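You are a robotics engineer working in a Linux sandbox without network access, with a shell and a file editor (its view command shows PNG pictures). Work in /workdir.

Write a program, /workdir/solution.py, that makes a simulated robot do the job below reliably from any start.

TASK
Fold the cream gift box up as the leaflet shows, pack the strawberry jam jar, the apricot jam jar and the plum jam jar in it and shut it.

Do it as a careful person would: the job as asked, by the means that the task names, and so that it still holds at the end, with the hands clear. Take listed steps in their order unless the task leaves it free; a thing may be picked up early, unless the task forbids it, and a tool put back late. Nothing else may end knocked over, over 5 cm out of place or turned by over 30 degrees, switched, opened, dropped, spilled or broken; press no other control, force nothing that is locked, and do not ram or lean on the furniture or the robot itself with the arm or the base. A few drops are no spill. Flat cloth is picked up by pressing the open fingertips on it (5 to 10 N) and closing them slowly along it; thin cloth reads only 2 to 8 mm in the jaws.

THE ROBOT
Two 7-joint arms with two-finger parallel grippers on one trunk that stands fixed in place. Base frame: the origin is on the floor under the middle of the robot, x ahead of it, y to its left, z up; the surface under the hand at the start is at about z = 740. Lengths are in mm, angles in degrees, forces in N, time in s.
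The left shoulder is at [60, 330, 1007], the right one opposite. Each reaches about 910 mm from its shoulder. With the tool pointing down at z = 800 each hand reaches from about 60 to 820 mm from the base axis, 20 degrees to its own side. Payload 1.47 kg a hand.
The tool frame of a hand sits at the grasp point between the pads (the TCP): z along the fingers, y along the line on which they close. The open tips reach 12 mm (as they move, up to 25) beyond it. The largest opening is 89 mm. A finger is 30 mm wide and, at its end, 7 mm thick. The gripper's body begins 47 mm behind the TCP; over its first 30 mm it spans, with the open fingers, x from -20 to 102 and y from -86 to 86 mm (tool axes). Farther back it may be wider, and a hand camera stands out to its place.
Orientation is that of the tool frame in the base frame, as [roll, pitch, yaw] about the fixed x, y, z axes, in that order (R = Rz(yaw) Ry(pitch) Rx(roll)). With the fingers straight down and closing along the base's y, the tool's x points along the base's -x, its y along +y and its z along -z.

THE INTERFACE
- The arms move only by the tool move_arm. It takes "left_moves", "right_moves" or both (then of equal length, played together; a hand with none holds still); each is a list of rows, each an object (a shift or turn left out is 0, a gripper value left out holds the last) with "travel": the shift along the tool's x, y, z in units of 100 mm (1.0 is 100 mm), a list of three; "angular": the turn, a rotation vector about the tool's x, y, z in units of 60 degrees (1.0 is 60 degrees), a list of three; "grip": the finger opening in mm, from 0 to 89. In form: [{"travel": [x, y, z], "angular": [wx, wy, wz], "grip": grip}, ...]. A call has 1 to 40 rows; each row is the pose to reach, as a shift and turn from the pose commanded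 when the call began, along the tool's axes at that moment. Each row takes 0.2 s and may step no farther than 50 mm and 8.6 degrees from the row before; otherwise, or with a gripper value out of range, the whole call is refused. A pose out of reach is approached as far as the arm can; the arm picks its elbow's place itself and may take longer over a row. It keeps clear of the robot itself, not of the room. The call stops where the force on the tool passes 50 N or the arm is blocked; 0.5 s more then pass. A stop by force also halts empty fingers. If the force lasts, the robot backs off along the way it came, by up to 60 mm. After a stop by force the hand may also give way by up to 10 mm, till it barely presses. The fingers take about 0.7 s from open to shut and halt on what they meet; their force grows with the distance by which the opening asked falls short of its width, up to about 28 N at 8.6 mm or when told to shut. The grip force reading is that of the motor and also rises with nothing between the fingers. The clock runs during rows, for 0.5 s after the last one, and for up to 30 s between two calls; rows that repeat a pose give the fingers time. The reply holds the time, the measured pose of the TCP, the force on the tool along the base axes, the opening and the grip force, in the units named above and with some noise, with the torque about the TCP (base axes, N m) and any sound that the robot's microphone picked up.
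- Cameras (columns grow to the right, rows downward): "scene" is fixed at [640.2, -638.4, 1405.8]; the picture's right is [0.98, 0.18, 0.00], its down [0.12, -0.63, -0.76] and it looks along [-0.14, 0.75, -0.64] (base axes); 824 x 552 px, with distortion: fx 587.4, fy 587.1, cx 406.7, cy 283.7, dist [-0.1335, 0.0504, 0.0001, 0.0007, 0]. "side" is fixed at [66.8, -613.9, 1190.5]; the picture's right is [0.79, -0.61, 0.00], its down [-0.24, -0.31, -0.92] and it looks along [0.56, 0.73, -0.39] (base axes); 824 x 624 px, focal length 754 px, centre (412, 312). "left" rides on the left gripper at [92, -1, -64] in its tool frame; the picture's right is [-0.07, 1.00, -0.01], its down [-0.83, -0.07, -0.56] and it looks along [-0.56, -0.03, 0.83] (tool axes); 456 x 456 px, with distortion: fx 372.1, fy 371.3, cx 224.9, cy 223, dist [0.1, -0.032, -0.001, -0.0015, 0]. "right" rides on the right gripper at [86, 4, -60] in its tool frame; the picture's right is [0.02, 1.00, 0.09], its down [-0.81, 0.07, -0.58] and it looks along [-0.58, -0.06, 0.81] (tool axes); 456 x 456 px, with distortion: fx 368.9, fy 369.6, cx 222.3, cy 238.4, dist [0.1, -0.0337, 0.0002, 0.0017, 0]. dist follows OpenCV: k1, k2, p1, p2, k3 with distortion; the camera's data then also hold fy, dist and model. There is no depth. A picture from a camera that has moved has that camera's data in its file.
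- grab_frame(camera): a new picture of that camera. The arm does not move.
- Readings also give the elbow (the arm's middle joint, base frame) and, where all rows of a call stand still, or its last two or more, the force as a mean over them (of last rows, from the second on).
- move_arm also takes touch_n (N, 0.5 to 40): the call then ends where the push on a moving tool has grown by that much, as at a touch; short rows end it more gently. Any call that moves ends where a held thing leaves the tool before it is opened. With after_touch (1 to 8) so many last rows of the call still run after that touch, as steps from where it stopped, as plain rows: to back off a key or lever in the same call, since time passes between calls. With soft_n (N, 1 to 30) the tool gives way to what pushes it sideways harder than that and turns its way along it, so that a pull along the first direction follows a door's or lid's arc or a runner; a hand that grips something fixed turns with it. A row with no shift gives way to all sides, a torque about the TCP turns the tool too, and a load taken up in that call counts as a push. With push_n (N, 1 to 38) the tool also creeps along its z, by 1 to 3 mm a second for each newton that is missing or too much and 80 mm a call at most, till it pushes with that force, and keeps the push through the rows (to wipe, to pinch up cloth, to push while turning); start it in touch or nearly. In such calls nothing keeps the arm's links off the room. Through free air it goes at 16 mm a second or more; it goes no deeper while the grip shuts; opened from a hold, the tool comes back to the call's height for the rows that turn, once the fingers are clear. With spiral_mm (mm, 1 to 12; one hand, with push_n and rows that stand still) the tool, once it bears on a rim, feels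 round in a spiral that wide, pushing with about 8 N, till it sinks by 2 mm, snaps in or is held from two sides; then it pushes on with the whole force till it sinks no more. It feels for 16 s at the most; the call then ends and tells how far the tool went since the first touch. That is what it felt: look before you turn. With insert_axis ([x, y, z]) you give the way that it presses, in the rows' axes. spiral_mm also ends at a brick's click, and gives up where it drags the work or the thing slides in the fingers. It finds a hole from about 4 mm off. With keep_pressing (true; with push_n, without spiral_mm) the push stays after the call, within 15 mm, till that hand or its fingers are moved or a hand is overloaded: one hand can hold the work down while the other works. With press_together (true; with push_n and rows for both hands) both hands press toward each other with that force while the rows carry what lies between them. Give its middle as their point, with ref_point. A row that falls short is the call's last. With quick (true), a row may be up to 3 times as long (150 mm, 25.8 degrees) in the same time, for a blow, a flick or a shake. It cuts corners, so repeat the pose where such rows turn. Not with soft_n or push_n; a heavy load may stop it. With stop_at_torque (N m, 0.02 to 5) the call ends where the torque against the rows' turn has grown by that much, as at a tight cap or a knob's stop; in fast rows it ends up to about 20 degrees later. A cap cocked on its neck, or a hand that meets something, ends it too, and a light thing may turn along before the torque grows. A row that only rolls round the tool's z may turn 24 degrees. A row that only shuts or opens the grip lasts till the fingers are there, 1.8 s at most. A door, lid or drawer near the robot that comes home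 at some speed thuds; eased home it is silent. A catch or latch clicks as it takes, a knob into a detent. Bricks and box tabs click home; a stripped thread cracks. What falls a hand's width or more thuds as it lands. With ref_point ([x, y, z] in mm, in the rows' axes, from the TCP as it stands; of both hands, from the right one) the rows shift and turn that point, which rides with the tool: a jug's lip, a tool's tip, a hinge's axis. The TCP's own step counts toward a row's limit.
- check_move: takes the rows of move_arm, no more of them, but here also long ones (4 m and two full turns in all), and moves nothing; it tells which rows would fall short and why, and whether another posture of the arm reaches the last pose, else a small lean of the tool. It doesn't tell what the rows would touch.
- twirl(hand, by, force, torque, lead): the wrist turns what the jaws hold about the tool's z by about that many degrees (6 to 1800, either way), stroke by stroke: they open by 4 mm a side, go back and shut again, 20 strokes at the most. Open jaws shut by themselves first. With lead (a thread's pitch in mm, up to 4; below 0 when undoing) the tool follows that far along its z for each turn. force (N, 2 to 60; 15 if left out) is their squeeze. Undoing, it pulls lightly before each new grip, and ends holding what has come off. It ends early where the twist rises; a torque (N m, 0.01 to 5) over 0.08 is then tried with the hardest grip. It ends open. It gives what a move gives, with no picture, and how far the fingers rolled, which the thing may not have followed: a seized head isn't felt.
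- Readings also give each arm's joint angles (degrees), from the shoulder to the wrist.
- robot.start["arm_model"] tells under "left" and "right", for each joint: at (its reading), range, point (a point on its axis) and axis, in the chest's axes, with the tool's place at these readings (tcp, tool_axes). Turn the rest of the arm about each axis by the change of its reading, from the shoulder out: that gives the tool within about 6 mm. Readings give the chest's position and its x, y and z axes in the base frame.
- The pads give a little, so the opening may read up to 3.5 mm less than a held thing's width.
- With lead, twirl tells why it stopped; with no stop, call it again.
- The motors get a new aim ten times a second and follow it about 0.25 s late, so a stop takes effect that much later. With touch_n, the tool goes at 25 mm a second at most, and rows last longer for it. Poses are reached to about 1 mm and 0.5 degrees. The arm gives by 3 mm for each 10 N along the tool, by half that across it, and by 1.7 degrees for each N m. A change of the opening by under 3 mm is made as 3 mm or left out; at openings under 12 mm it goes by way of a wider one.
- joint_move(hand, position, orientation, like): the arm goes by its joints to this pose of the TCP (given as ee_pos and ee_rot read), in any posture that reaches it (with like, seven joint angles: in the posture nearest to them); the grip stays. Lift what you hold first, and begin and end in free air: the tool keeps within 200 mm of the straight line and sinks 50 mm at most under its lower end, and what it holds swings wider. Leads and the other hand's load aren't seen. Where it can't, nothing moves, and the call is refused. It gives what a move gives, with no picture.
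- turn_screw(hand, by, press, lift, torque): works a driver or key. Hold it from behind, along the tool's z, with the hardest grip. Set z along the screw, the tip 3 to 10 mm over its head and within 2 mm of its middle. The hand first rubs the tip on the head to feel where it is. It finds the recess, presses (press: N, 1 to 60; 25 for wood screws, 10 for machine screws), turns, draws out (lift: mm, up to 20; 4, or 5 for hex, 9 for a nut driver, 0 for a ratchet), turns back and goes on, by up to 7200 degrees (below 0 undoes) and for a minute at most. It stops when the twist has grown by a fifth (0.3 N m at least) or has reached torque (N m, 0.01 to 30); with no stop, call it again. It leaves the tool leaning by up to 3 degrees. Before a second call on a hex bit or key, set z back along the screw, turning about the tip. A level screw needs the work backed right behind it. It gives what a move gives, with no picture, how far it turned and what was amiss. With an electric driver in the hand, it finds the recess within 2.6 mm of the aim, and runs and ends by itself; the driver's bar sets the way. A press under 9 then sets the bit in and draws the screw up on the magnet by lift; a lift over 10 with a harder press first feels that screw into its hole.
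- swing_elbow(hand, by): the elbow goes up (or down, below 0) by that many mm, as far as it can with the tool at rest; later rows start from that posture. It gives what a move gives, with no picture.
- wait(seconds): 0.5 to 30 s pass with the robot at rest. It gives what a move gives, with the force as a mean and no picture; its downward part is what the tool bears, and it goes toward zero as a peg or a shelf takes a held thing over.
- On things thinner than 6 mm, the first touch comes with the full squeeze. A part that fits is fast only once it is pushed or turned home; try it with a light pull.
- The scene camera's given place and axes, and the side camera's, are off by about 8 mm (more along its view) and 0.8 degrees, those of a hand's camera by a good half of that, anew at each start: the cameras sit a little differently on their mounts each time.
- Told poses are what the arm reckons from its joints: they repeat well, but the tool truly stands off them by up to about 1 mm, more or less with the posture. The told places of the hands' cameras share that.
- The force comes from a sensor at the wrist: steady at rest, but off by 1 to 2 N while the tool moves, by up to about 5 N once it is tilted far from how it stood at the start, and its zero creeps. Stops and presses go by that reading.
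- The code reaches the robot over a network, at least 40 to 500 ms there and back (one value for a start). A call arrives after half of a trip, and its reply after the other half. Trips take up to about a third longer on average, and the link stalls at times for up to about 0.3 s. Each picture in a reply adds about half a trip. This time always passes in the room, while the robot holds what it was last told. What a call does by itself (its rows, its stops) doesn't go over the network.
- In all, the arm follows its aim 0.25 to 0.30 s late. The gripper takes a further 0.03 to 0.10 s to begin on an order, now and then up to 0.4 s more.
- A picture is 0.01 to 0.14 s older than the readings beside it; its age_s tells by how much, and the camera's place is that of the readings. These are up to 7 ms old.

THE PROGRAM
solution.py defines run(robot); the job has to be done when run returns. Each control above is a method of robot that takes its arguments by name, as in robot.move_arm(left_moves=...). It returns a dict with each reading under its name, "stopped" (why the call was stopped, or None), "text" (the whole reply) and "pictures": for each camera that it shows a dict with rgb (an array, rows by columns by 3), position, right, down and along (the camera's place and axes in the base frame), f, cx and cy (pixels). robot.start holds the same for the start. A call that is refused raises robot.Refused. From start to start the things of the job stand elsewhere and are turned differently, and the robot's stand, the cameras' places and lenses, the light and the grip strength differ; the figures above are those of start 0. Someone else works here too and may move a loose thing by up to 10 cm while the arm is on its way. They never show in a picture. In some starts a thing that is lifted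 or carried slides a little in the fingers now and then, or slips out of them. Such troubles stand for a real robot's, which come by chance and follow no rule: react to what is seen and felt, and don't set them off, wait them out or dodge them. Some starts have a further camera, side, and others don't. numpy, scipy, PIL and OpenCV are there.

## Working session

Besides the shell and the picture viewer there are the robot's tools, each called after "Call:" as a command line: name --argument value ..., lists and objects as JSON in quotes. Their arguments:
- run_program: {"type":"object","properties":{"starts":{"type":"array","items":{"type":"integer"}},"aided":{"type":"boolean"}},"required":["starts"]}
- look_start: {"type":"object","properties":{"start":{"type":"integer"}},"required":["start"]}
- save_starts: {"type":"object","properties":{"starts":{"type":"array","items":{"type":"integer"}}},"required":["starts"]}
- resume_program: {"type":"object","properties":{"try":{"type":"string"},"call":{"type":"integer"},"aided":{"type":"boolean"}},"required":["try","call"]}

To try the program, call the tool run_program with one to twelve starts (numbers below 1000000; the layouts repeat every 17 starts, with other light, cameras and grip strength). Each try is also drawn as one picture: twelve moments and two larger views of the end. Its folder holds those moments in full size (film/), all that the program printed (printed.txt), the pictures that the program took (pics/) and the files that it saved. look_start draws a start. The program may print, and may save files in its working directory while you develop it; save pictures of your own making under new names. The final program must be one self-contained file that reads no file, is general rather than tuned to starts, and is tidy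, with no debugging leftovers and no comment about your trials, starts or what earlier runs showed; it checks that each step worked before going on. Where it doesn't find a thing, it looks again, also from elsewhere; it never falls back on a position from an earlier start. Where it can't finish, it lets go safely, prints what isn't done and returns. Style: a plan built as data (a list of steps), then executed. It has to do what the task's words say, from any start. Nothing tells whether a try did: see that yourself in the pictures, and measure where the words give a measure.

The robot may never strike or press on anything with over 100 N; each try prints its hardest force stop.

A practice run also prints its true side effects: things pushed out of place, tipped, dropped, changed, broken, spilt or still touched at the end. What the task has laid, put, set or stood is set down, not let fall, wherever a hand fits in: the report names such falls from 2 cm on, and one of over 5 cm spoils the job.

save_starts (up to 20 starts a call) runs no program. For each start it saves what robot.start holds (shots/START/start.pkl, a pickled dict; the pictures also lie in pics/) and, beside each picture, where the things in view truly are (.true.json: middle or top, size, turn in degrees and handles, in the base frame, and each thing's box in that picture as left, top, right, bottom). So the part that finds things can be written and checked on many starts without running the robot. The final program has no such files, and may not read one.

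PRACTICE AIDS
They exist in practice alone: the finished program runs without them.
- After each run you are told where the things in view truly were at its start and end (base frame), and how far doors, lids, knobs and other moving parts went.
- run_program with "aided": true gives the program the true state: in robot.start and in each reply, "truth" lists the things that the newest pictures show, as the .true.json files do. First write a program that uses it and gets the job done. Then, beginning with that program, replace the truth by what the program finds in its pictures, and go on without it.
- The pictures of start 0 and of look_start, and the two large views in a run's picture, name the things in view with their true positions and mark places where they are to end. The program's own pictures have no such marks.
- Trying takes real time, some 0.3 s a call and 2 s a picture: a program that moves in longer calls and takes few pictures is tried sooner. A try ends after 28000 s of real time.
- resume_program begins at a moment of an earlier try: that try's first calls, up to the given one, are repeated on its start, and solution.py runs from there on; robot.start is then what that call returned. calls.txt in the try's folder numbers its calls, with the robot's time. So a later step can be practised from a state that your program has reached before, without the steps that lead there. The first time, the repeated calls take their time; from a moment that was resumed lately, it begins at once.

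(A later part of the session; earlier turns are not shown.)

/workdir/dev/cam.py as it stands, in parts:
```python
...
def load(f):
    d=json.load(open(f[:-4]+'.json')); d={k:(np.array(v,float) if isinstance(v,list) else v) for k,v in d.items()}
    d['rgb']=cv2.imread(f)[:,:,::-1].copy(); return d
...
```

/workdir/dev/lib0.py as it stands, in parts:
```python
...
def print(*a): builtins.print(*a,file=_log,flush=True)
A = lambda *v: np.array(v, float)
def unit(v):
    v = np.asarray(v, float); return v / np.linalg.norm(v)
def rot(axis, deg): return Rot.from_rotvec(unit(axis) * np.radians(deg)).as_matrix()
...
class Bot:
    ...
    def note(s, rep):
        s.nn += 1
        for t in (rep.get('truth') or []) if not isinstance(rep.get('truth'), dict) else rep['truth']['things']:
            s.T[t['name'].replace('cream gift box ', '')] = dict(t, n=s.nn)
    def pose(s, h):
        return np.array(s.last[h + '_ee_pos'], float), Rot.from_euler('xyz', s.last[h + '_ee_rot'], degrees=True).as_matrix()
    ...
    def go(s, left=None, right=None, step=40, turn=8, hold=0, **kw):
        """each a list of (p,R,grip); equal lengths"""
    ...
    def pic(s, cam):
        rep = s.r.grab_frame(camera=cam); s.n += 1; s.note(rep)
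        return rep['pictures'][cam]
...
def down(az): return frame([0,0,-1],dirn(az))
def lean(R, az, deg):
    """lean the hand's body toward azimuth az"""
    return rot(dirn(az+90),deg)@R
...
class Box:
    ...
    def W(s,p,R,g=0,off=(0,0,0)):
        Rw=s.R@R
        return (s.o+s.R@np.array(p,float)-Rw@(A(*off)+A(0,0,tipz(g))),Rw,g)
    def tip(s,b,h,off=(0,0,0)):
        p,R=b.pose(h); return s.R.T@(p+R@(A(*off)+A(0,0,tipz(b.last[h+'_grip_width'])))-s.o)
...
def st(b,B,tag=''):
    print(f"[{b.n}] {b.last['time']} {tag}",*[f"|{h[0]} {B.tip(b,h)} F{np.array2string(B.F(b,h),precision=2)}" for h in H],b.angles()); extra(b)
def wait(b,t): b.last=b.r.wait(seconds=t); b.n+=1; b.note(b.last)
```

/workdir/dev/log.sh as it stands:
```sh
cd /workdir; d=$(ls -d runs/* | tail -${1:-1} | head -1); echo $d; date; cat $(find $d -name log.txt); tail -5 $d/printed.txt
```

```bash
/workdir/dev/log.sh
```

```text
runs/007_start0
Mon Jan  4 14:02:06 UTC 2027
[2] 10.4  |l [-74.9  30.5   9.6] F[ 0.29  0.4  -0.21] |r [  70.1 -139.8    5.7] F[-0.29  0.28 -0.38]  @449,-71,742/-92/0
  STOP stopped in row 10 (left hand): the force on the tool changed by as muc
[3] 13.3 touch |l [-75.1  30.5   3.2] F[0.2  0.11 0.6 ] |r [  70.2 -139.8    5.8] F[0. 0. 0.]  @449,-71,742/-92/0
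[4] 15.1 press |l [-74.   32.    2.9] F[-4.17 -5.22 17.11] |r [  70.1 -140.1    6. ] F[0.01 0.01 0.19]  @450,-72,742/-92/0
[5] 16.4  |l [-74.   32.1   2.9] F[-5.05 -6.21 20.6 ] |r [  60.8 -136.2    1. ] F[ 0.1 -0.1  0. ]  @450,-72,742/-92/0
[6] 18.4 0 |l [-73.9  32.1   2.9] F[-4.95 -6.21 20.49] |r [  60.4 -128.6    1.2] F[-0.08 -0.08  0.21]  @450,-72,742/-92/0
[8] 20.6 5 |l [-73.9  32.2   2.9] F[-4.87 -6.09 20.47] |r [  59.9 -128.6    6. ] F[-0.08 -0.14  0.05]  @450,-72,742/-92/0
[9] 22.2 10 |l [-73.8  32.3   2.9] F[-4.77 -6.   20.38] |r [  59.9 -128.3   11. ] F[ 0.07 -0.09  0.21]  @450,-72,742/-92/0
[10] 23.8 15 |l [-73.8  32.3   2.9] F[-4.69 -5.91 20.33] |r [  60.5 -127.6   16.2] F[ 0.06 -0.15  0.15]  @450,-73,742/-92/0
[11] 25.5 20 |l [-73.7  32.4   2.9] F[-4.67 -5.79 20.28] |r [  60.  -125.9   20.2] F[ 0.1  -0.1   0.11]  @450,-73,742/-92/0
[12] 27.3 30 |l [-73.7  32.4   2.9] F[-4.58 -5.68 20.22] |r [  60.4 -122.8   29.8] F[ 0.23 -0.14  0.15]  @450,-73,742/-92/0
[13] 29.4 45 |l [-73.7  32.5   2.9] F[-4.47 -5.57 20.13] |r [  60.1 -114.3   37.4] F[ 0.19 -0.13  0.04]  @450,-73,742/-92/0
[14] 31.4 60 |l [-73.6  32.5   2.9] F[-4.36 -5.46 20.06] |r [  59.8 -103.    40.9] F[ 0.2  -0.27  0.17]  @450,-73,742/-92/0
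[15] 33.4 75 |l [-73.6  32.6   2.9] F[-4.28 -5.33 20.  ] |r [ 59.7 -89.3  41.5] F[ 0.2  -0.21  0.05]  @450,-73,742/-92/0
[16] 35.5 90 |l [-73.5  32.6   2.9] F[-4.27 -5.27 19.96] |r [ 59.8 -74.7  41. ] F[ 0.17 -0.19  0.17]  @450,-73,742/-92/0
[17] 37.1 90 |l [-73.5  32.6   2.9] F[-4.19 -5.18 19.9 ] |r [ 59.8 -74.7  41. ] F[ 0.19 -0.24  0.1 ]  @451,-73,742/-92/0
[18] 40.2 rel |l [-73.6  32.6   3. ] F[-4.06 -4.99 19.77] |r [  60.2 -139.8   41.1] F[ 0.08 -0.27  0.07]  @451,-73,742/-92/0
[19] 44.0  |l [-73.5  32.7   3. ] F[-3.94 -4.92 19.69] |r [  60.2 -139.8   41.1] F[ 0.14 -0.15  0.1 ]  @451,-73,742/-92/0
[20] 47.2 110 |l [-73.4  32.7   3. ] F[-3.81 -4.77 19.57] |r [ 60.2 -60.5  39.1] F[ 0.16 -0.22 -0.02]  @451,-73,742/-92/0
[21] 50.7 rel |l [-73.4  32.8   3. ] F[-3.69 -4.63 19.42] |r [  59.9 -139.9   41.5] F[ 0.14 -0.16  0.11]  @451,-73,742/-92/0
[22] 54.5  |l [-73.3  32.9   3. ] F[-3.63 -4.56 19.37] |r [  59.9 -139.9   41.4] F[ 0.15 -0.11  0.12]  @451,-73,742/-92/0
[23] 58.2 130 |l [-73.3  32.9   3. ] F[-3.48 -4.39 19.29] |r [ 60.2 -47.9  33. ] F[ 0.1  -0.2   0.12]  @451,-73,742/-92/0
[24] 62.0 rel |l [-73.2  33.    3. ] F[-3.41 -4.27 19.18] |r [  60.3 -140.2   40.7] F[ 0.07 -0.32  0.23]  @451,-73,742/-92/0
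[25] 65.9  |l [-73.2  33.    3. ] F[-3.3  -4.23 19.1 ] |r [  60.3 -140.2   40.7] F[ 0.12 -0.15  0.21]  @451,-73,742/-92/0
[26] 86.7  |l [-72.9  33.1   3.1] F[-3.04 -3.87 18.85] |r [  60.3 -140.2   40.7] F[ 0.1  -0.1   0.26]  @451,-73,742/-92/0
[29] 91.7 150 |l [-72.9  33.2   3.1] F[-2.72 -4.31 20.32] |r [ 59.7 -38.7  23.1] F[ 0.21 -0.04  0.14]  @451,-73,742/-92/0
[30] 95.9 rel |l [-72.8  33.2   3.1] F[-2.66 -4.18 20.19] |r [  59.9 -139.6   41.3] F[0.14 0.01 0.17]  @451,-74,742/-92/0
[31] 99.7  |l [-72.8  33.3   3.1] F[-2.6  -4.13 20.14] |r [  60.  -139.6   41.3] F[0.16 0.05 0.11]  @451,-74,742/-92/0
[32] 104.2 170 |l [-72.8  33.3   3.1] F[-2.47 -3.98 20.01] |r [ 59.8 -33.9   9.2] F[ 0.4  -0.19  0.1 ]  @451,-74,742/-92/0
[33] 108.8 rel |l [-72.7  33.4   3.1] F[-2.41 -3.8  19.93] |r [  60.2 -140.3   41.2] F[ 0.15 -0.31  0.21]  @451,-74,742/-92/0
[34] 112.6  |l [-72.7  33.4   3.1] F[-2.34 -3.74 19.85] |r [  60.2 -140.3   41.1] F[ 0.16 -0.19  0.13]  @451,-74,742/-92/0
```

```bash
cd /workdir; cat >> dev/lib0.py <<'EOF'
sind=lambda a:np.sin(np.radians(a)); cosd=lambda a:np.cos(np.radians(a))
SH={'left':A(60,330,1007),'right':A(60,-330,1007)}
def press(b,h,n):
    p,R=b.cmd[h]; d=SH[h]-p; d[2]=0
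    b.go(**{h:[(p+unit(d)*.15*n,None,None)]},step=.15*n/4+.01,hold=4,push_n=n,keep_pressing=True)
EOF
cat > dev/e2.py <<'EOF'
def prof(a,L,rho=40,pre=1.5):
    """leading corner (out, up) from hinge foot"""
    if a<=90:
        return L*cosd(a)+1.5*sind(a)-pre*max(0,1-a/60), min(1+L*sind(a)*np.interp(a,[0,30,60],[1,1,.8]), rho+1.5)
    return rho*cosd(a)+1.5*sind(a), 1.5+rho*sind(a)-1.5*cosd(a)
def run(robot):
    b = Bot(robot); B=Box((448.7,-71,740),-92.3)
    RL=down(180-1)
    RR=down(-90)
    b.go(left=[B.W((-250,0,250),down(-120)),B.W((-150,0,150),RL),B.W((-75,30,7),RL)],right=[B.W((60,-140,250),RR)]*2+[B.W((70,-140,6),RR)],hold=2); st(b,B)
    b.go(left=[B.W((-75,30,-10),RL)],step=1,touch_n=3); st(b,B,'touch')
    press(b,'left',15); st(b,B,'press')
    b.go(right=[B.W((60,-134,1),RR)],hold=1); st(b,B)
    b.go(right=[B.W((60,-120,1),RR)],step=1,touch_n=2); st(b,B)
    y0=B.tip(b,'right')[1]
    def F(a):
        o,u=prof(a,57.8); return B.W((60,y0+57.8-o,u),RR)
    b.go(right=[F(0)],step=2,hold=2); st(b,B,0)
    b.pic('right')
    last=0
    for a in (10,20,30,45,60,75,90):
        b.go(right=[F(k) for k in range(last+5,a+1,5)],step=10,hold=3); st(b,B,a); last=a
    if b.T['front wall']['now']<50: return
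    for top in (90,110,130,150,170):
        b.go(right=[F(k) for k in range(90,top+1,10)],step=15,hold=3); st(b,B,top)
        b.go(right=[F(k) for k in range(top,89,-10)]+[B.W((60,-130,41),RR)],step=15,hold=3); st(b,B,'rel')
        if top==130: wait(b,10); st(b,B); b.pic('right')
    b.pic('side')
EOF
cat dev/lib0.py dev/e2.py > solution.py
```

```text
(no output)
```

Call:
run_program --starts '[0]' --aided true

```text
start 0: the program ran to its end; ended at 29 s after 14 calls; force stops 0; side effects: none; picture: runs/008_start0/film.png
truly, at the start (base frame, mm): cream gift box middle [449.0, -71.0, 742.0], turned -92.0 degrees; strawberry jam jar middle [682.0, 112.0, 760.0], turned -90.0 degrees; cream gift box inside top [453.0, -71.0, 743.0], turned -92.0 degrees; apricot jam jar middle [536.0, 233.0, 760.0], turned -123.0 degrees; plum jam jar middle [613.0, 230.0, 760.0], turned 74.0 degrees; cream gift box right outer wall middle [444.0, -194.0, 742.0], turned to -0.0 degrees (shut 90.0, open 0.0); cream gift box right wall top middle [443.0, -226.0, 742.0], turned to 0.0 degrees (shut 90.0, open 0.0); cream gift box right front ear middle [360.0, -183.0, 742.0], turned to -0.0 degrees (shut 90.0, open 0.0); cream gift box right back ear middle [528.0, -189.0, 742.0], turned to 0.0 degrees (shut 90.0, open 0.0); cream gift box front wall middle [364.0, -68.0, 742.0], turned to 0.0 degrees (shut 90.0, open 0.0); cream gift box back wall middle [534.0, -75.0, 742.0], turned to -0.0 degrees (shut 90.0, open 0.0); cream gift box right inner wall middle [441.0, -258.0, 742.0], turned to 0.0 degrees (shut 90.0, open 0.0); cream gift box right lid wing middle [615.0, -181.0, 742.0], turned to 0.0 degrees (shut 90.0, open 0.0); cream gift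 box lid middle [618.0, -78.0, 742.0], turned to -0.0 degrees (shut 90.0, open 0.0); cream gift box left outer wall middle [454.0, 51.0, 742.0], turned to -0.0 degrees (shut 90.0, open 0.0); cream gift box left front ear middle [369.0, 47.0, 742.0], turned to -0.0 degrees (shut 90.0, open 0.0)
truly, at the end (base frame, mm): cream gift box middle [459.0, -71.0, 742.0], turned -91.0 degrees; strawberry jam jar middle [682.0, 112.0, 760.0], turned -90.0 degrees; cream gift box inside top [463.0, -71.0, 743.0], turned -91.0 degrees; apricot jam jar middle [536.0, 233.0, 760.0], turned -123.0 degrees; plum jam jar middle [613.0, 230.0, 760.0], turned 74.0 degrees; cream gift box right front ear middle [373.0, -184.0, 742.0], turned to 0.0 degrees (shut 90.0, open 0.0); cream gift box front wall middle [374.0, -69.0, 742.0], turned to -0.0 degrees (shut 90.0, open 0.0); cream gift box right outer wall middle [457.0, -193.0, 742.0], turned to 0.0 degrees (shut 90.0, open 0.0); cream gift box right wall top middle [456.0, -226.0, 742.0], turned to -0.0 degrees (shut 90.0, open 0.0); cream gift box right inner wall middle [455.0, -257.0, 742.0], turned to -0.0 degrees (shut 90.0, open 0.0); cream gift box right back ear middle [541.0, -187.0, 742.0], turned to 0.0 degrees (shut 90.0, open 0.0); cream gift box back wall middle [545.0, -73.0, 742.0], turned to -0.0 degrees (shut 90.0, open 0.0); cream gift box left front ear middle [378.0, 46.0, 742.0], turned to 0.0 degrees (shut 90.0, open 0.0); cream gift box left outer wall middle [462.0, 52.0, 742.0], turned to 0.0 degrees (shut 90.0, open 0.0); cream gift box left inner wall middle [463.0, 116.0, 742.0], turned to -0.0 degrees (shut 90.0, open 0.0); cream gift box left wall top middle [463.0, 84.0, 742.0], turned to -0.0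 degrees (shut 90.0, open 0.0)
truly, parts that move: cream gift box right outer wall turns from 90 (shut) to 0 (open) degrees: -0 at the start, -0 to -0 on the way, 0 at the end; cream gift box right wall top turns from 90 (shut) to 0 (open) degrees: 0 at the start, 0 to 0 on the way, -0 at the end; cream gift box right front ear turns from 90 (shut) to 0 (open) degrees: -0 at the start, -0 to -0 on the way, 0 at the end; cream gift box right back ear turns from 90 (shut) to 0 (open) degrees: 0 at the start, 0 to 0 on the way, 0 at the end; cream gift box front wall turns from 90 (shut) to 0 (open) degrees: 0 at the start, 0 to 0 on the way, -0 at the end; cream gift box back wall turns from 90 (shut) to 0 (open) degrees: -0 at the start, -0 to -0 on the way, -0 at the end; cream gift box right inner wall turns from 90 (shut) to 0 (open) degrees: 0 at the start, 0 to 0 on the way, -0 at the end; cream gift box right lid wing turns from 90 (shut) to 0 (open) degrees: 0 at the start, 0 to 0 on the way, 0 at the end
```

```bash
/workdir/dev/log.sh
```

```text
runs/008_start0
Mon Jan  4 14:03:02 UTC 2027
  STOP stopped in row 6 (left hand): the arm was blocked; the commanded pose 
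[1] 1.9  |l [-266.4   -4.4  252.5] F[ 0.52 -0.38  0.2 ] |r [  60.7 -122.9  249. ] F[-0.09 -0.3   0.4 ]  @449,-71,742/-92/0
   !! hardest press of base, trunk or arm so far 49 N
   !! stops so far 1
  STOP stopped in row 3 (left hand): the arm was blocked (forearm on somethin
[2] 4.0 touch |l [-256.9   -4.2  247.6] F[-0.   0.1  0.3] |r [  60.2 -121.8  248.9] F[-0.1 -0.1 -0.1]  @449,-71,742/-92/0
   !! hardest press of base, trunk or arm so far 63 N
   !! stops so far 2
[3] 6.5 press |l [-258.2   -6.9  199.9] F[ 0.2   0.59 -0.03] |r [  60.3 -121.8  248.9] F[-0.03 -0.12  0.08]  @449,-71,742/-92/0
   !! hardest press of base, trunk or arm so far 63 N
   !! stops so far 2
[4] 9.0  |l [-259.    -7.1  185. ] F[-0.01  0.3  -0.1 ] |r [  60.  -133.2    0.9] F[0.1 0.  0.1]  @449,-71,742/-92/0
   !! hardest press of base, trunk or arm so far 63 N
   !! stops so far 2
[5] 12.6  |l [-259.    -7.1  185. ] F[-0.01  0.2  -0.1 ] |r [  60.1 -119.3    1. ] F[ 0.02 -0.4   0.3 ]  @458,-71,742/-91/0
   !! hardest press of base, trunk or arm so far 63 N
   !! stops so far 2
[6] 14.3 0 |l [-259.    -7.1  185. ] F[-0.04  0.19 -0.04] |r [  59.5 -117.5    0.9] F[-0.02 -0.28  0.18]  @459,-71,742/-91/0
   !! hardest press of base, trunk or arm so far 63 N
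   !! stops so far 2
[8] 16.6 10 |l [-259.    -7.1  185. ] F[-0.05  0.19 -0.04] |r [  59.6 -116.8   11. ] F[-0.04 -0.21  0.14]  @459,-71,742/-91/0
   !! hardest press of base, trunk or arm so far 63 N
   !! stops so far 2
[9] 18.4 20 |l [-259.    -7.1  185. ] F[-0.06  0.19 -0.03] |r [  59.5 -114.8   20.3] F[-0.08 -0.06  0.14]  @459,-71,742/-91/0
   !! hardest press of base, trunk or arm so far 63 N
   !! stops so far 2
[10] 20.3 30 |l [-259.    -7.1  185. ] F[-0.06  0.18 -0.02] |r [  60.2 -110.5   29.2] F[ 0.08 -0.15  0.22]  @459,-71,742/-91/0
   !! hardest press of base, trunk or arm so far 63 N
   !! stops so far 2
[11] 22.4 45 |l [-259.    -7.1  185. ] F[-0.07  0.17 -0.02] |r [  59.3 -102.6   37.2] F[ 0.   -0.1   0.22]  @459,-71,742/-91/0
   !! hardest press of base, trunk or arm so far 63 N
   !! stops so far 2
[12] 24.4 60 |l [-259.    -7.1  185. ] F[-0.07  0.18 -0.01] |r [ 60.1 -91.   40.4] F[ 0.03 -0.01  0.11]  @459,-71,742/-91/0
   !! hardest press of base, trunk or arm so far 63 N
   !! stops so far 2
[13] 26.5 75 |l [-259.    -7.1  185. ] F[-0.02  0.13 -0.06] |r [ 59.9 -77.4  40.8] F[-0.01 -0.07  0.15]  @459,-71,742/-91/0
   !! hardest press of base, trunk or arm so far 63 N
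   !! stops so far 2
[14] 28.5 90 |l [-259.    -7.1  185. ] F[-0.02  0.13 -0.07] |r [ 59.7 -62.3  40.9] F[ 0.05 -0.21  0.09]  @459,-71,742/-91/0
   !! hardest press of base, trunk or arm so far 63 N
   !! stops so far 2
```

```bash
cd /workdir; cat >> dev/lib0.py <<'EOF'
def _rod(a,t):
    K=np.array([[0,-a[2],a[1]],[a[2],0,-a[0]],[-a[1],a[0],0]]); return np.eye(3)+np.sin(t)*K+(1-np.cos(t))*K@K
class Kin:
    def __init__(s,start,h):
        m=start['arm_model'][h]; c=np.array(start['chest position'])
        s.at=np.array(m['at']); s.pt=np.array(m['point'])+c; s.ax=np.array([unit(a) for a in m['axis']])
        s.tcp=np.array(m['tcp'])+c; s.R0=Rot.from_euler('xyz',start[h+'_ee_rot'],degrees=True).as_matrix(); s.rng=np.array(m['range'])
    def fk(s,q):
        R=np.eye(3); t=np.zeros(3); P=[]; X=[]
        for i in range(7):
            P.append(R@s.pt[i]+t); X.append(R@s.ax[i])
            Ri=_rod(s.ax[i],np.radians(q[i]-s.at[i])); t=t+R@(s.pt[i]-Ri@s.pt[i]); R=R@Ri
        return R@s.tcp+t,R@s.R0,np.array(P),np.array(X)
    def ik(s,p,R):
        w=p-247*R[:,2]-s.pt[0]; az=np.degrees(np.arctan2(w[1],w[0]))
        q=A(az*s.ax[0][2],10,0,100,0,70,0); J6=[0,1,3,4,5]
        for it in range(60):
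            t,Rq,P,X=s.fk(q)
            e=np.r_[p-t,300*np.cross(Rq[:,2],R[:,2])]
            if np.linalg.norm(e)<.05: break
            J=np.vstack([np.cross(X,t-P).T,300*(X-np.outer(X@Rq[:,2],Rq[:,2])).T])[:,J6]
            d=np.degrees(np.linalg.solve(J.T@J+100*np.eye(5),J.T@e)); q[J6]+=d*min(1,20/np.abs(d).max())
        q[6]=np.degrees(np.arctan2(np.cross(Rq[:,0],R[:,0])@X[6],Rq[:,0]@R[:,0]))
        return q,np.linalg.norm(e)
def route(b,h,tg,n=None):
    """waypoints to tg which keep the wrist in range"""
    K=Kin(b.r.start,h) if 'arm_model' in b.r.start else KIN[h]
    p0,R0=b.cmd[h]; p1,R1,g=tg
    ax=np.cross(R0[:,2],R1[:,2]); sw=Rot.from_rotvec(ax/(np.linalg.norm(ax)+1e-12)*np.arctan2(np.linalg.norm(ax),R0[:,2]@R1[:,2]))
    D=(sw.as_matrix()@R0).T@R1; spin=np.degrees(np.arctan2(D[1,0],D[0,0]))
    q1,e=K.ik(p1,R1); sg=np.sign(K.ax[6]@K.R0[:,2]); want=(q1[6]-b.last[h+'_joint angles'][6])*sg
    spin+=360*np.round((want-spin)/360)
    if e>1 or abs(q1[6])>160: print('   ?? route',h,q1,e)
    return [(p0+(p1-p0)*t,Rot.from_rotvec(sw.as_rotvec()*t).as_matrix()@R0@rot([0,0,1],spin*t),b.grip[h]+(g-b.grip[h])*t) for t in np.arange(1,4)/3]
def fly(b,left=None,right=None,**kw):
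    w={h:route(b,h,t[0])+list(t[1:]) for h,t in (('left',left),('right',right)) if t}
    ok=b.go(**w,**kw)
    for h in w:
        if np.linalg.norm(b.pose(h)[0]-w[h][-1][0])>5 or not ok: print('FAILED',b.last['text']); raise SystemExit
EOF
python3 - <<'EOF'
import pickle
d=pickle.load(open('/workdir/shots/0/start.pkl','rb'))
d={k:d[k] for k in ('arm_model','chest position','left_ee_rot','right_ee_rot')}
open('/workdir/dev/lib0.py','a').write(f"KIN={{h:Kin({d!r},h) for h in H}}\n")
s=open('/workdir/dev/lib0.py').read()
s=s.replace("K=Kin(b.r.start,h) if 'arm_model' in b.r.start else KIN[h]","K=KIN[h]")
s=s.replace("        s.nn += 1\n","        s.nn += 1\n        if 'left_ee_pos' in rep: open('states.txt','a').write(repr({k:v for k,v in rep.items() if k not in ('text','pictures','arm_model')})+'\\n')\n")
open('/workdir/dev/lib0.py','w').write(s)
s=open('/workdir/dev/e2.py').read()
s=s.replace("b.go(left=[B.W((-250,0,250),down(-120)),B.W((-150,0,150),RL),","fly(b,left=[B.W((-250,0,250),RL),B.W((-150,0,150),RL),")
open('/workdir/dev/e2.py','w').write(s)
EOF
cat dev/lib0.py dev/e2.py > solution.py
```

```text
(no output)
```

Call:
run_program --starts '[0]' --aided true

```text
start 0: the program ran to its end; ended at 37 s after 15 calls; force stops 0; side effects: jam box is still touched; picture: runs/009_start0/film.png
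truly, at the start (base frame, mm): cream gift box middle [449.0, -71.0, 742.0], turned -92.0 degrees; strawberry jam jar middle [682.0, 112.0, 760.0], turned -90.0 degrees; cream gift box inside top [453.0, -71.0, 743.0], turned -92.0 degrees; apricot jam jar middle [536.0, 233.0, 760.0], turned -123.0 degrees; plum jam jar middle [613.0, 230.0, 760.0], turned 74.0 degrees; cream gift box right outer wall middle [444.0, -194.0, 742.0], turned to -0.0 degrees (shut 90.0, open 0.0); cream gift box right wall top middle [443.0, -226.0, 742.0], turned to 0.0 degrees (shut 90.0, open 0.0); cream gift box right front ear middle [360.0, -183.0, 742.0], turned to -0.0 degrees (shut 90.0, open 0.0); cream gift box right back ear middle [528.0, -189.0, 742.0], turned to 0.0 degrees (shut 90.0, open 0.0); cream gift box front wall middle [364.0, -68.0, 742.0], turned to 0.0 degrees (shut 90.0, open 0.0); cream gift box back wall middle [534.0, -75.0, 742.0], turned to -0.0 degrees (shut 90.0, open 0.0); cream gift box right inner wall middle [441.0, -258.0, 742.0], turned to 0.0 degrees (shut 90.0, open 0.0); cream gift box right lid wing middle [615.0, -181.0, 742.0], turned to 0.0 degrees (shut 90.0, open 0.0); cream gift box lid middle [618.0, -78.0, 742.0], turned to -0.0 degrees (shut 90.0, open 0.0); cream gift box left outer wall middle [454.0, 51.0, 742.0], turned to -0.0 degrees (shut 90.0, open 0.0); cream gift box left front ear middle [369.0, 47.0, 742.0], turned to -0.0 degrees (shut 90.0, open 0.0)
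truly, at the end (base frame, mm): cream gift box middle [450.0, -72.0, 742.0], turned -92.0 degrees; strawberry jam jar middle [682.0, 112.0, 760.0], turned -90.0 degrees; cream gift box inside top [454.0, -72.0, 743.0], turned -92.0 degrees; apricot jam jar middle [536.0, 233.0, 760.0], turned -123.0 degrees; plum jam jar middle [613.0, 230.0, 760.0], turned 74.0 degrees; cream gift box left outer wall middle [454.0, 51.0, 742.0], turned to 0.0 degrees (shut 90.0, open 0.0); cream gift box left back ear middle [537.0, 40.0, 742.0], turned to 0.0 degrees (shut 90.0, open 0.0); cream gift box right front ear middle [362.0, -184.0, 742.0], turned to -0.0 degrees (shut 90.0, open 0.0); cream gift box front wall middle [364.0, -69.0, 742.0], turned to 1.3 degrees (shut 90.0, open 0.0); cream gift box left wall top middle [455.0, 83.0, 742.0], turned to -0.0 degrees (shut 90.0, open 0.0); cream gift box back wall middle [535.0, -75.0, 742.0], turned to 0.0 degrees (shut 90.0, open 0.0); cream gift box right outer wall middle [445.0, -194.0, 742.0], turned to -0.0 degrees (shut 90.0, open 0.0); cream gift box left inner wall middle [456.0, 115.0, 742.0], turned to -0.0 degrees (shut 90.0, open 0.0); cream gift box left front ear middle [369.0, 46.0, 742.0], turned to 0.0 degrees (shut 90.0, open 0.0); cream gift box right wall top middle [444.0, -227.0, 742.0], turned to -0.0 degrees (shut 90.0, open 0.0); cream gift box left lid wing middle [623.0, 26.0, 742.0], turned to 0.0 degrees (shut 90.0, open 0.0)
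truly, parts that move: cream gift box right outer wall turns from 90 (shut) to 0 (open) degrees: -0 at the start, -0 to -0 on the way, -0 at the end; cream gift box right wall top turns from 90 (shut) to 0 (open) degrees: 0 at the start, 0 to 0 on the way, -0 at the end; cream gift box right front ear turns from 90 (shut) to 0 (open) degrees: -0 at the start, -0 to -0 on the way, -0 at the end; cream gift box right back ear turns from 90 (shut) to 0 (open) degrees: 0 at the start, 0 to 0 on the way, 0 at the end; cream gift box front wall turns from 90 (shut) to 0 (open) degrees: 0 at the start, 0 to 1.3 on the way, 1.3 at the end; cream gift box back wall turns from 90 (shut) to 0 (open) degrees: -0 at the start, -0 to -0 on the way, 0 at the end; cream gift box right inner wall turns from 90 (shut) to 0 (open) degrees: 0 at the start, 0 to 0 on the way, 0 at the end; cream gift box right lid wing turns from 90 (shut) to 0 (open) degrees: 0 at the start, 0 to 0 on the way, 0 at the end
```

```bash
/workdir/dev/log.sh
```

```text
runs/009_start0
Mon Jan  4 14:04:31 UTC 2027
[2] 13.0  |l [-74.6  31.2   7.1] F[0.22 0.29 0.08] |r [  69.9 -139.5    6.1] F[-0.17  0.07  0.02]  @449,-71,742/-92/0
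  STOP stopped in row 7 (left hand): the force on the tool changed by as much
[3] 15.1 touch |l [-74.5  30.9   3.2] F[0.2  0.11 0.5 ] |r [  69.9 -139.5    6.1] F[-0.1 -0.1  0.4]  @449,-71,742/-92/0
[4] 17.6 press |l [-74.3  31.1   3. ] F[-2.28 -1.94 14.88] |r [  69.8 -139.7    6.2] F[-0.05 -0.1   0.18]  @449,-71,742/-92/0
[5] 18.8  |l [-74.3  31.1   3. ] F[-2.32 -2.09 15.4 ] |r [  59.5 -133.6    1. ] F[-0.09 -0.2   0.  ]  @449,-71,742/-92/0
  STOP stopped in row 7 (right hand): the force on the tool changed by as muc
[6] 21.1  |l [-74.2  31.2   3. ] F[-2.22 -1.99 15.2 ] |r [  60.1 -128.6    1.1] F[ 0.2  -0.09 -0.1 ]  @449,-72,742/-92/0
[7] 22.6 0 |l [-74.2  31.3   3. ] F[-2.15 -1.86 15.22] |r [  60.  -128.3    1. ] F[ 0.08 -2.54  1.07]  @449,-72,742/-92/0
[9] 24.9 10 |l [-74.1  31.4   3. ] F[-2.06 -1.77 15.22] |r [  59.8 -127.2   11.5] F[ 0.09 -0.13 -0.03] fw=1 @449,-72,742/-92/0
[10] 26.7 20 |l [-74.1  31.4   3. ] F[-2.02 -1.76 15.23] |r [  59.9 -125.1   21.1] F[ 0.03 -0.12  0.21] fw=1 @449,-72,742/-92/0
[11] 28.6 30 |l [-74.   31.4   3. ] F[-2.   -1.73 15.21] |r [  59.8 -121.7   30.1] F[ 0.05 -0.18  0.07] fw=1 @449,-72,742/-92/0
[12] 30.6 45 |l [-74.   31.4   3. ] F[-1.98 -1.67 15.18] |r [  60.  -113.1   38. ] F[ 0.1  -0.15  0.13] fw=1 @449,-72,742/-92/0
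[13] 32.7 60 |l [-74.   31.4   3. ] F[-1.95 -1.63 15.16] |r [  59.7 -101.5   41.2] F[ 0.12 -0.17  0.11] fw=1 @449,-72,742/-92/0
[14] 34.8 75 |l [-74.   31.4   3. ] F[-1.89 -1.62 15.15] |r [ 59.8 -87.5  41.9] F[ 0.17 -0.17  0.14] fw=1 @449,-72,742/-92/0
[15] 36.8 90 |l [-74.   31.4   3. ] F[-1.91 -1.59 15.16] |r [ 59.3 -73.   42. ] F[ 0.27 -0.16  0.13] fw=1 @450,-72,742/-92/0
```

```bash
cd /workdir; cat > dev/e2.py <<'EOF'
def prof(a,L,rho=40,pre=3):
    """leading corner (out, up) from hinge foot"""
    if a<=90:
        return L*cosd(a)+1.5*sind(a)-pre*np.interp(a,[0,20,70],[1,1,0]), min(.3+L*sind(a)*np.interp(a,[0,30,60],[1,1,.8]), rho+1.5)
    return rho*cosd(a)+1.5*sind(a), 1.5+rho*sind(a)-1.5*cosd(a)
def run(robot):
    b = Bot(robot); B=Box((449.5,-72,740),-92.3)
    RR=down(0)
    fly(b,right=[B.W((70,-140,30),RR),B.W((60,-125,4),RR)])
    b.go(right=[B.W((60,-120,.3),RR)],hold=1); st(b,B)
    b.go(right=[B.W((60,-110,.3),RR)],step=1,touch_n=2); st(b,B)
    y0=B.tip(b,'right')[1]
    def F(a):
        o,u=prof(a,57.8); return B.W((60,y0+57.8-o,u),RR)
    b.go(right=[F(0)],step=2,hold=2); st(b,B,0)
    last=0
    for a in (10,20,30,45,60,75,90):
        b.go(right=[F(k) for k in range(last+5,a+1,5)],step=10,hold=3); st(b,B,a); last=a
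        if b.T['front wall']['now']<3: return
    for top in (90,110,130,150,170):
        b.go(right=[F(k) for k in range(90,top+1,10)],step=15,hold=3); st(b,B,top)
        b.go(right=[F(k) for k in range(top,89,-10)]+[B.W((60,-130,41),RR)],step=15,hold=3); st(b,B,'rel')
        if top==130: wait(b,10); st(b,B); b.pic('right')
    b.pic('side')
EOF
sed -i 's/B.W((60,-125,4),RR)/B.W((60,-130,4),RR)/; s/B.W((60,-120,.3)/B.W((60,-125,.3)/' dev/e2.py
cat dev/lib0.py dev/e2.py > solution.py
```

```text
(no output)
```

Call:
resume_program --try "runs/009_start0" --call 9 --aided true

```text
start 0: the program ran to its end; ended at 40 s after 5 calls; force stops 0; side effects: jam box is still touched; picture: runs/010_start0/film.png
truly, at the start (base frame, mm): cream gift box middle [449.0, -71.0, 742.0], turned -92.0 degrees; strawberry jam jar middle [682.0, 112.0, 760.0], turned -90.0 degrees; cream gift box inside top [453.0, -71.0, 743.0], turned -92.0 degrees; apricot jam jar middle [536.0, 233.0, 760.0], turned -123.0 degrees; plum jam jar middle [613.0, 230.0, 760.0], turned 74.0 degrees; cream gift box right outer wall middle [444.0, -194.0, 742.0], turned to -0.0 degrees (shut 90.0, open 0.0); cream gift box right wall top middle [443.0, -226.0, 742.0], turned to 0.0 degrees (shut 90.0, open 0.0); cream gift box right front ear middle [360.0, -183.0, 742.0], turned to -0.0 degrees (shut 90.0, open 0.0); cream gift box right back ear middle [528.0, -189.0, 742.0], turned to 0.0 degrees (shut 90.0, open 0.0); cream gift box front wall middle [364.0, -68.0, 742.0], turned to 0.0 degrees (shut 90.0, open 0.0); cream gift box back wall middle [534.0, -75.0, 742.0], turned to -0.0 degrees (shut 90.0, open 0.0); cream gift box right inner wall middle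 [441.0, -258.0, 742.0], turned to 0.0 degrees (shut 90.0, open 0.0); cream gift box right lid wing middle [615.0, -181.0, 742.0], turned to 0.0 degrees (shut 90.0, open 0.0); cream gift box lid middle [618.0, -78.0, 742.0], turned to -0.0 degrees (shut 90.0, open 0.0); cream gift box left outer wall middle [454.0, 51.0, 742.0], turned to -0.0 degrees (shut 90.0, open 0.0); cream gift box left front ear middle [369.0, 47.0, 742.0], turned to -0.0 degrees (shut 90.0, open 0.0)
truly, at the end (base frame, mm): cream gift box middle [451.0, -73.0, 742.0], turned -91.0 degrees; strawberry jam jar middle [682.0, 112.0, 760.0], turned -90.0 degrees; cream gift box inside top [455.0, -73.0, 743.0], turned -91.0 degrees; apricot jam jar middle [536.0, 233.0, 760.0], turned -123.0 degrees; plum jam jar middle [613.0, 230.0, 760.0], turned 74.0 degrees; cream gift box left outer wall middle [453.0, 50.0, 742.0], turned to 0.0 degrees (shut 90.0, open 0.0); cream gift box left back ear middle [537.0, 41.0, 742.0], turned to 0.0 degrees (shut 90.0, open 0.0); cream gift box front wall middle [366.0, -71.0, 742.0], turned to 1.2 degrees (shut 90.0, open 0.0); cream gift box right front ear middle [364.0, -186.0, 742.0], turned to -0.0 degrees (shut 90.0, open 0.0); cream gift box left wall top middle [454.0, 82.0, 742.0], turned to -0.0 degrees (shut 90.0, open 0.0); cream gift box back wall middle [536.0, -74.0, 742.0], turned to 0.0 degrees (shut 90.0, open 0.0); cream gift box left inner wall middle [455.0, 114.0, 742.0], turned to -0.0 degrees (shut 90.0, open 0.0); cream gift box left front ear middle [369.0, 44.0, 742.0], turned to 0.0 degrees (shut 90.0, open 0.0); cream gift box right outer wall middle [448.0, -195.0, 742.0], turned to 0.0 degrees (shut 90.0, open 0.0); cream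 gift box left lid wing middle [623.0, 27.0, 742.0], turned to 0.0 degrees (shut 90.0, open 0.0); cream gift box right wall top middle [448.0, -227.0, 742.0], turned to -0.0 degrees (shut 90.0, open 0.0)
truly, parts that move: cream gift box right outer wall turns from 90 (shut) to 0 (open) degrees: -0 at the start, -0 to -0 on the way, 0 at the end; cream gift box right wall top turns from 90 (shut) to 0 (open) degrees: 0 at the start, 0 to 0 on the way, -0 at the end; cream gift box right front ear turns from 90 (shut) to 0 (open) degrees: -0 at the start, -0 to -0 on the way, -0 at the end; cream gift box right back ear turns from 90 (shut) to 0 (open) degrees: 0 at the start, 0 to 0 on the way, 0 at the end; cream gift box front wall turns from 90 (shut) to 0 (open) degrees: 0 at the start, 0 to 1.3 on the way, 1.2 at the end; cream gift box back wall turns from 90 (shut) to 0 (open) degrees: -0 at the start, -0 to -0 on the way, 0 at the end; cream gift box right inner wall turns from 90 (shut) to 0 (open) degrees: 0 at the start, 0 to 0 on the way, 0 at the end; cream gift box right lid wing turns from 90 (shut) to 0 (open) degrees: 0 at the start, 0 to 0 on the way, 0 at the end
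```

```bash
/workdir/dev/log.sh
```

```text
runs/010_start0
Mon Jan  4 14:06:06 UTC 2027
[2] 34.4  |l [-75.1  30.5   3.2] F[-2.03 -1.68 15.2 ] |r [  60.2 -125.1   -0.1] F[ 0.3  -0.09  0.1 ] fw=1 @450,-72,742/-92/0
  STOP stopped in row 8 (right hand): the force on the tool changed by as muc
[3] 36.8  |l [-75.   30.6   3.2] F[-1.74 -1.47 15.1 ] |r [  59.9 -120.2    0.3] F[ 0.11 -0.3   0.  ] fw=1 @450,-72,742/-92/0
[4] 38.4 0 |l [-74.9  30.6   3.2] F[-1.42 -1.   14.62] |r [  60.4 -120.4    0.1] F[-1.47 -6.78  2.62] fw=1 @450,-72,742/-92/0
[5] 40.3 10 |l [-74.8  30.8   3.2] F[-1.33 -0.99 14.59] |r [  59.9 -116.8    9.5] F[ 0.11 -0.28  0.09] fw=1 @451,-73,742/-91/0
```

```bash
cd /workdir; python3 - <<'EOF'
s=open('dev/e2.py').read()
s=s.replace("""B=Box((449.5,-72,740),-92.3)
    RR=down(0)
    fly(b,right=[B.W((70,-140,30),RR),B.W((60,-130,4),RR)])
""","""B=Box((448.7,-71,740),-92.3)
    RR=down(0); RL=down(0)
    fly(b,left=[B.W((-150,0,200),RL,89),B.W((-75,0,7),RL,89)],right=[B.W((120,-140,100),RR),B.W((75,-130,4),RR)])
    b.go(left=[B.W((-75,0,-10),RL,89)],step=1,touch_n=3); st(b,B,'touch')
    press(b,'left',18); st(b,B,'press')
""").replace("RL=down(0)","RL=down(180)").replace("(60,","(70,").replace("np.interp(a,[0,30,70]","np.interp(a,[0,30,60]")
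open('dev/e2.py','w').write(s)
EOF
cat dev/lib0.py dev/e2.py > solution.py
```

```text
(no output)
```

Call:
run_program --starts '[0]' --aided true

```text
start 0: the program ran to its end; ended at 22 s after 8 calls; force stops 0; side effects: jam box is still touched; picture: runs/011_start0/film.png
truly, at the start (base frame, mm): cream gift box middle [449.0, -71.0, 742.0], turned -92.0 degrees; strawberry jam jar middle [682.0, 112.0, 760.0], turned -90.0 degrees; cream gift box inside top [453.0, -71.0, 743.0], turned -92.0 degrees; apricot jam jar middle [536.0, 233.0, 760.0], turned -123.0 degrees; plum jam jar middle [613.0, 230.0, 760.0], turned 74.0 degrees; cream gift box right outer wall middle [444.0, -194.0, 742.0], turned to -0.0 degrees (shut 90.0, open 0.0); cream gift box right wall top middle [443.0, -226.0, 742.0], turned to 0.0 degrees (shut 90.0, open 0.0); cream gift box right front ear middle [360.0, -183.0, 742.0], turned to -0.0 degrees (shut 90.0, open 0.0); cream gift box right back ear middle [528.0, -189.0, 742.0], turned to 0.0 degrees (shut 90.0, open 0.0); cream gift box front wall middle [364.0, -68.0, 742.0], turned to 0.0 degrees (shut 90.0, open 0.0); cream gift box back wall middle [534.0, -75.0, 742.0], turned to -0.0 degrees (shut 90.0, open 0.0); cream gift box right inner wall middle [441.0, -258.0, 742.0], turned to 0.0 degrees (shut 90.0, open 0.0); cream gift box right lid wing middle [615.0, -181.0, 742.0], turned to 0.0 degrees (shut 90.0, open 0.0); cream gift box lid middle [618.0, -78.0, 742.0], turned to -0.0 degrees (shut 90.0, open 0.0); cream gift box left outer wall middle [454.0, 51.0, 742.0], turned to -0.0 degrees (shut 90.0, open 0.0); cream gift box left front ear middle [369.0, 47.0, 742.0], turned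 to -0.0 degrees (shut 90.0, open 0.0)
truly, at the end (base frame, mm): cream gift box middle [449.0, -71.0, 742.0], turned -92.0 degrees; strawberry jam jar middle [682.0, 112.0, 760.0], turned -90.0 degrees; cream gift box inside top [453.0, -72.0, 743.0], turned -92.0 degrees; apricot jam jar middle [536.0, 233.0, 760.0], turned -123.0 degrees; plum jam jar middle [613.0, 230.0, 760.0], turned 74.0 degrees; cream gift box left outer wall middle [454.0, 51.0, 742.0], turned to 0.0 degrees (shut 90.0, open 0.0); cream gift box right front ear middle [361.0, -183.0, 742.0], turned to 0.0 degrees (shut 90.0, open 0.0); cream gift box left wall top middle [455.0, 83.0, 742.0], turned to -0.0 degrees (shut 90.0, open 0.0); cream gift box front wall middle [364.0, -68.0, 742.0], turned to 0.0 degrees (shut 90.0, open 0.0); cream gift box left back ear middle [538.0, 40.0, 742.0], turned to 0.0 degrees (shut 90.0, open 0.0); cream gift box left front ear middle [369.0, 46.0, 742.0], turned to 0.0 degrees (shut 90.0, open 0.0); cream gift box left inner wall middle [456.0, 115.0, 742.0], turned to -0.0 degrees (shut 90.0, open 0.0); cream gift box back wall middle [535.0, -74.0, 742.0], turned to 0.0 degrees (shut 90.0, open 0.0); cream gift box right outer wall middle [445.0, -194.0, 742.0], turned to 0.0 degrees (shut 90.0, open 0.0); cream gift box right wall top middle [444.0, -226.0, 742.0], turned to -0.0 degrees (shut 90.0, open 0.0); cream gift box right inner wall middle [443.0, -258.0, 742.0], turned to -0.0 degrees (shut 90.0, open 0.0)
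truly, parts that move: cream gift box right outer wall turns from 90 (shut) to 0 (open) degrees: -0 at the start, -0 to -0 on the way, 0 at the end; cream gift box right wall top turns from 90 (shut) to 0 (open) degrees: 0 at the start, 0 to 0 on the way, -0 at the end; cream gift box right front ear turns from 90 (shut) to 0 (open) degrees: -0 at the start, -0 to -0 on the way, 0 at the end; cream gift box right back ear turns from 90 (shut) to 0 (open) degrees: 0 at the start, 0 to 0 on the way, 0 at the end; cream gift box front wall turns from 90 (shut) to 0 (open) degrees: 0 at the start, 0 to 0 on the way, 0 at the end; cream gift box back wall turns from 90 (shut) to 0 (open) degrees: -0 at the start, -0 to -0 on the way, 0 at the end; cream gift box right inner wall turns from 90 (shut) to 0 (open) degrees: 0 at the start, 0 to 0 on the way, -0 at the end; cream gift box right lid wing turns from 90 (shut) to 0 (open) degrees: 0 at the start, 0 to 0 on the way, 0 at the end
```

```bash
/workdir/dev/log.sh
```

```text
runs/011_start0
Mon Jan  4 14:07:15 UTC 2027
  STOP stopped in row 7 (left hand): the force on the tool changed by as much
[3] 12.2 touch |l [-74.8   0.5   3.5] F[-0.09 -0.2   0.7 ] |r [  75.  -130.4    4.2] F[0.1 0.1 0.2]  @449,-71,742/-92/0
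[4] 14.7 press |l [-74.6   1.    3.3] F[-2.84 -2.57 17.88] |r [  75.2 -130.5    4.4] F[-0.07 -0.03  0.13]  @449,-71,742/-92/0
[5] 15.9  |l [-74.6   1.    3.3] F[-2.99 -2.72 18.2 ] |r [  69.8 -124.9    0.6] F[ 0.01 -0.2   0.2 ]  @449,-71,742/-92/0
  STOP stopped in row 8 (right hand): the force on the tool changed by as muc
[6] 18.3  |l [-74.6   1.    3.3] F[-2.89 -2.72 18.4 ] |r [  69.6 -119.3    2.3] F[1.05 1.24 2.7 ]  @449,-71,742/-92/0
[7] 19.9 0 |l [-74.5   1.1   3.3] F[-2.54 -2.17 17.88] |r [  70.3 -122.3   -1.2] F[-1.03 -7.55  5.69]  @449,-71,742/-92/0
[8] 21.8 10 |l [-74.5   1.1   3.3] F[-2.61 -2.29 18.06] |r [  71.  -117.1    8.6] F[ 0.18 -0.19  0.09]  @449,-71,742/-92/0
```

```bash
cd /workdir; cat > dev/e2.py <<'EOF'
def prof(a,L,rho=40,pre=3):
    """leading corner (out, up) from hinge foot"""
    if a<=90:
        return L*cosd(a)+1.5*sind(a)-pre*np.interp(a,[0,20,70],[1,1,0]), min(.5+L*sind(a)*np.interp(a,[0,30,60],[1,1,.8]), rho+1.5)
    return rho*cosd(a)+1.5*sind(a), 1.5+rho*sind(a)-1.5*cosd(a)
def run(robot):
    b = Bot(robot); B=Box((448.7,-71,740),-92.3)
    for RR,g,off in ((down(-90),0,(-15,0,0)),(lean(down(0),-90,8),89,(0,44.5,0))):
        W=lambda y,z:B.W((70,y,z),RR,g,off)
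        fly(b,right=[W(-125,30),W(-120,4)])
        b.go(right=[W(-119,1)],hold=1); st(b,B)
        b.go(right=[W(-105,1)],step=1,touch_n=2); st(b,B)
        y0=B.tip(b,'right',off)[1]
        def F(a):
            o,u=prof(a,57.8); return W(y0+57.8-o,u+.5)
        b.go(right=[F(0)],step=2,hold=2); st(b,B,0)
        last=0
        for a in (5,10,20,30,45,60,75,90):
            b.go(right=[F(k) for k in range(last+5,a+1,5)],step=10,hold=3); st(b,B,a); last=a
            if b.T['front wall']['now']<2: break
        else: break
    else: return
    for top in (90,110,130,150,170)[:5 if g==0 else 3]:
        b.go(right=[F(k) for k in range(90,top+1,10)],step=15,hold=3); st(b,B,top)
        b.go(right=[F(k) for k in range(top,89,-10)]+[W(-115,41)],step=15,hold=3); st(b,B,'rel')
        if top==130: wait(b,10); st(b,B); b.pic('right')
    b.pic('side')
EOF
cat dev/lib0.py dev/e2.py > solution.py
```

```text
(no output)
```

Call:
resume_program --try "runs/011_start0" --call 4 --aided true

```text
start 0: the program ran to its end; ended at 48 s after 11 calls; force stops 0; side effects: jam box is still touched; picture: runs/012_start0/film.png
truly, at the start (base frame, mm): cream gift box middle [449.0, -71.0, 742.0], turned -92.0 degrees; strawberry jam jar middle [682.0, 112.0, 760.0], turned -90.0 degrees; cream gift box inside top [453.0, -71.0, 743.0], turned -92.0 degrees; apricot jam jar middle [536.0, 233.0, 760.0], turned -123.0 degrees; plum jam jar middle [613.0, 230.0, 760.0], turned 74.0 degrees; cream gift box right outer wall middle [444.0, -194.0, 742.0], turned to -0.0 degrees (shut 90.0, open 0.0); cream gift box right wall top middle [443.0, -226.0, 742.0], turned to 0.0 degrees (shut 90.0, open 0.0); cream gift box right front ear middle [360.0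, -183.0, 742.0], turned to -0.0 degrees (shut 90.0, open 0.0); cream gift box right back ear middle [528.0, -189.0, 742.0], turned to 0.0 degrees (shut 90.0, open 0.0); cream gift box front wall middle [364.0, -68.0, 742.0], turned to 0.0 degrees (shut 90.0, open 0.0); cream gift box back wall middle [534.0, -75.0, 742.0], turned to -0.0 degrees (shut 90.0, open 0.0); cream gift box right inner wall middle [441.0, -258.0, 742.0], turned to 0.0 degrees (shut 90.0, open 0.0); cream gift box right lid wing middle [615.0, -181.0, 742.0], turned to 0.0 degrees (shut 90.0, open 0.0); cream gift box lid middle [618.0, -78.0, 742.0], turned to -0.0 degrees (shut 90.0, open 0.0); cream gift box left outer wall middle [454.0, 51.0, 742.0], turned to -0.0 degrees (shut 90.0, open 0.0); cream gift box left front ear middle [369.0, 47.0, 742.0], turned to -0.0 degrees (shut 90.0, open 0.0)
truly, at the end (base frame, mm): cream gift box middle [451.0, -72.0, 742.0], turned -92.0 degrees; strawberry jam jar middle [682.0, 112.0, 760.0], turned -90.0 degrees; cream gift box inside top [455.0, -72.0, 743.0], turned -92.0 degrees; apricot jam jar middle [536.0, 233.0, 760.0], turned -123.0 degrees; plum jam jar middle [613.0, 230.0, 760.0], turned 74.0 degrees; cream gift box left outer wall middle [454.0, 51.0, 742.0], turned to 0.1 degrees (shut 90.0, open 0.0); cream gift box right front ear middle [363.0, -184.0, 742.0], turned to 0.0 degrees (shut 90.0, open 0.0); cream gift box front wall middle [365.0, -69.0, 742.0], turned to 0.2 degrees (shut 90.0, open 0.0); cream gift box left wall top middle [455.0, 83.0, 742.0], turned to -0.0 degrees (shut 90.0, open 0.0); cream gift box right outer wall middle [447.0, -194.0, 742.0], turned to 0.0 degrees (shut 90.0, open 0.0); cream gift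 box left back ear middle [538.0, 41.0, 742.0], turned to 0.1 degrees (shut 90.0, open 0.0); cream gift box left front ear middle [370.0, 45.0, 742.0], turned to 0.0 degrees (shut 90.0, open 0.0); cream gift box left inner wall middle [456.0, 115.0, 742.0], turned to -0.0 degrees (shut 90.0, open 0.0); cream gift box back wall middle [536.0, -74.0, 742.0], turned to 0.0 degrees (shut 90.0, open 0.0); cream gift box right wall top middle [446.0, -227.0, 742.0], turned to -0.0 degrees (shut 90.0, open 0.0); cream gift box right inner wall middle [445.0, -258.0, 742.0], turned to -0.0 degrees (shut 90.0, open 0.0)
truly, parts that move: cream gift box right outer wall turns from 90 (shut) to 0 (open) degrees: -0 at the start, -0 to -0 on the way, 0 at the end; cream gift box right wall top turns from 90 (shut) to 0 (open) degrees: 0 at the start, 0 to 0 on the way, -0 at the end; cream gift box right front ear turns from 90 (shut) to 0 (open) degrees: -0 at the start, -0 to -0 on the way, 0 at the end; cream gift box right back ear turns from 90 (shut) to 0 (open) degrees: 0 at the start, 0 to 0 on the way, 0 at the end; cream gift box front wall turns from 90 (shut) to 0 (open) degrees: 0 at the start, 0 to 4.6 on the way, 0.2 at the end; cream gift box back wall turns from 90 (shut) to 0 (open) degrees: -0 at the start, -0 to -0 on the way, 0 at the end; cream gift box right inner wall turns from 90 (shut) to 0 (open) degrees: 0 at the start, 0 to 0 on the way, -0 at the end; cream gift box right lid wing turns from 90 (shut) to 0 (open) degrees: 0 at the start, 0 to 0 on the way, 0 at the end
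```

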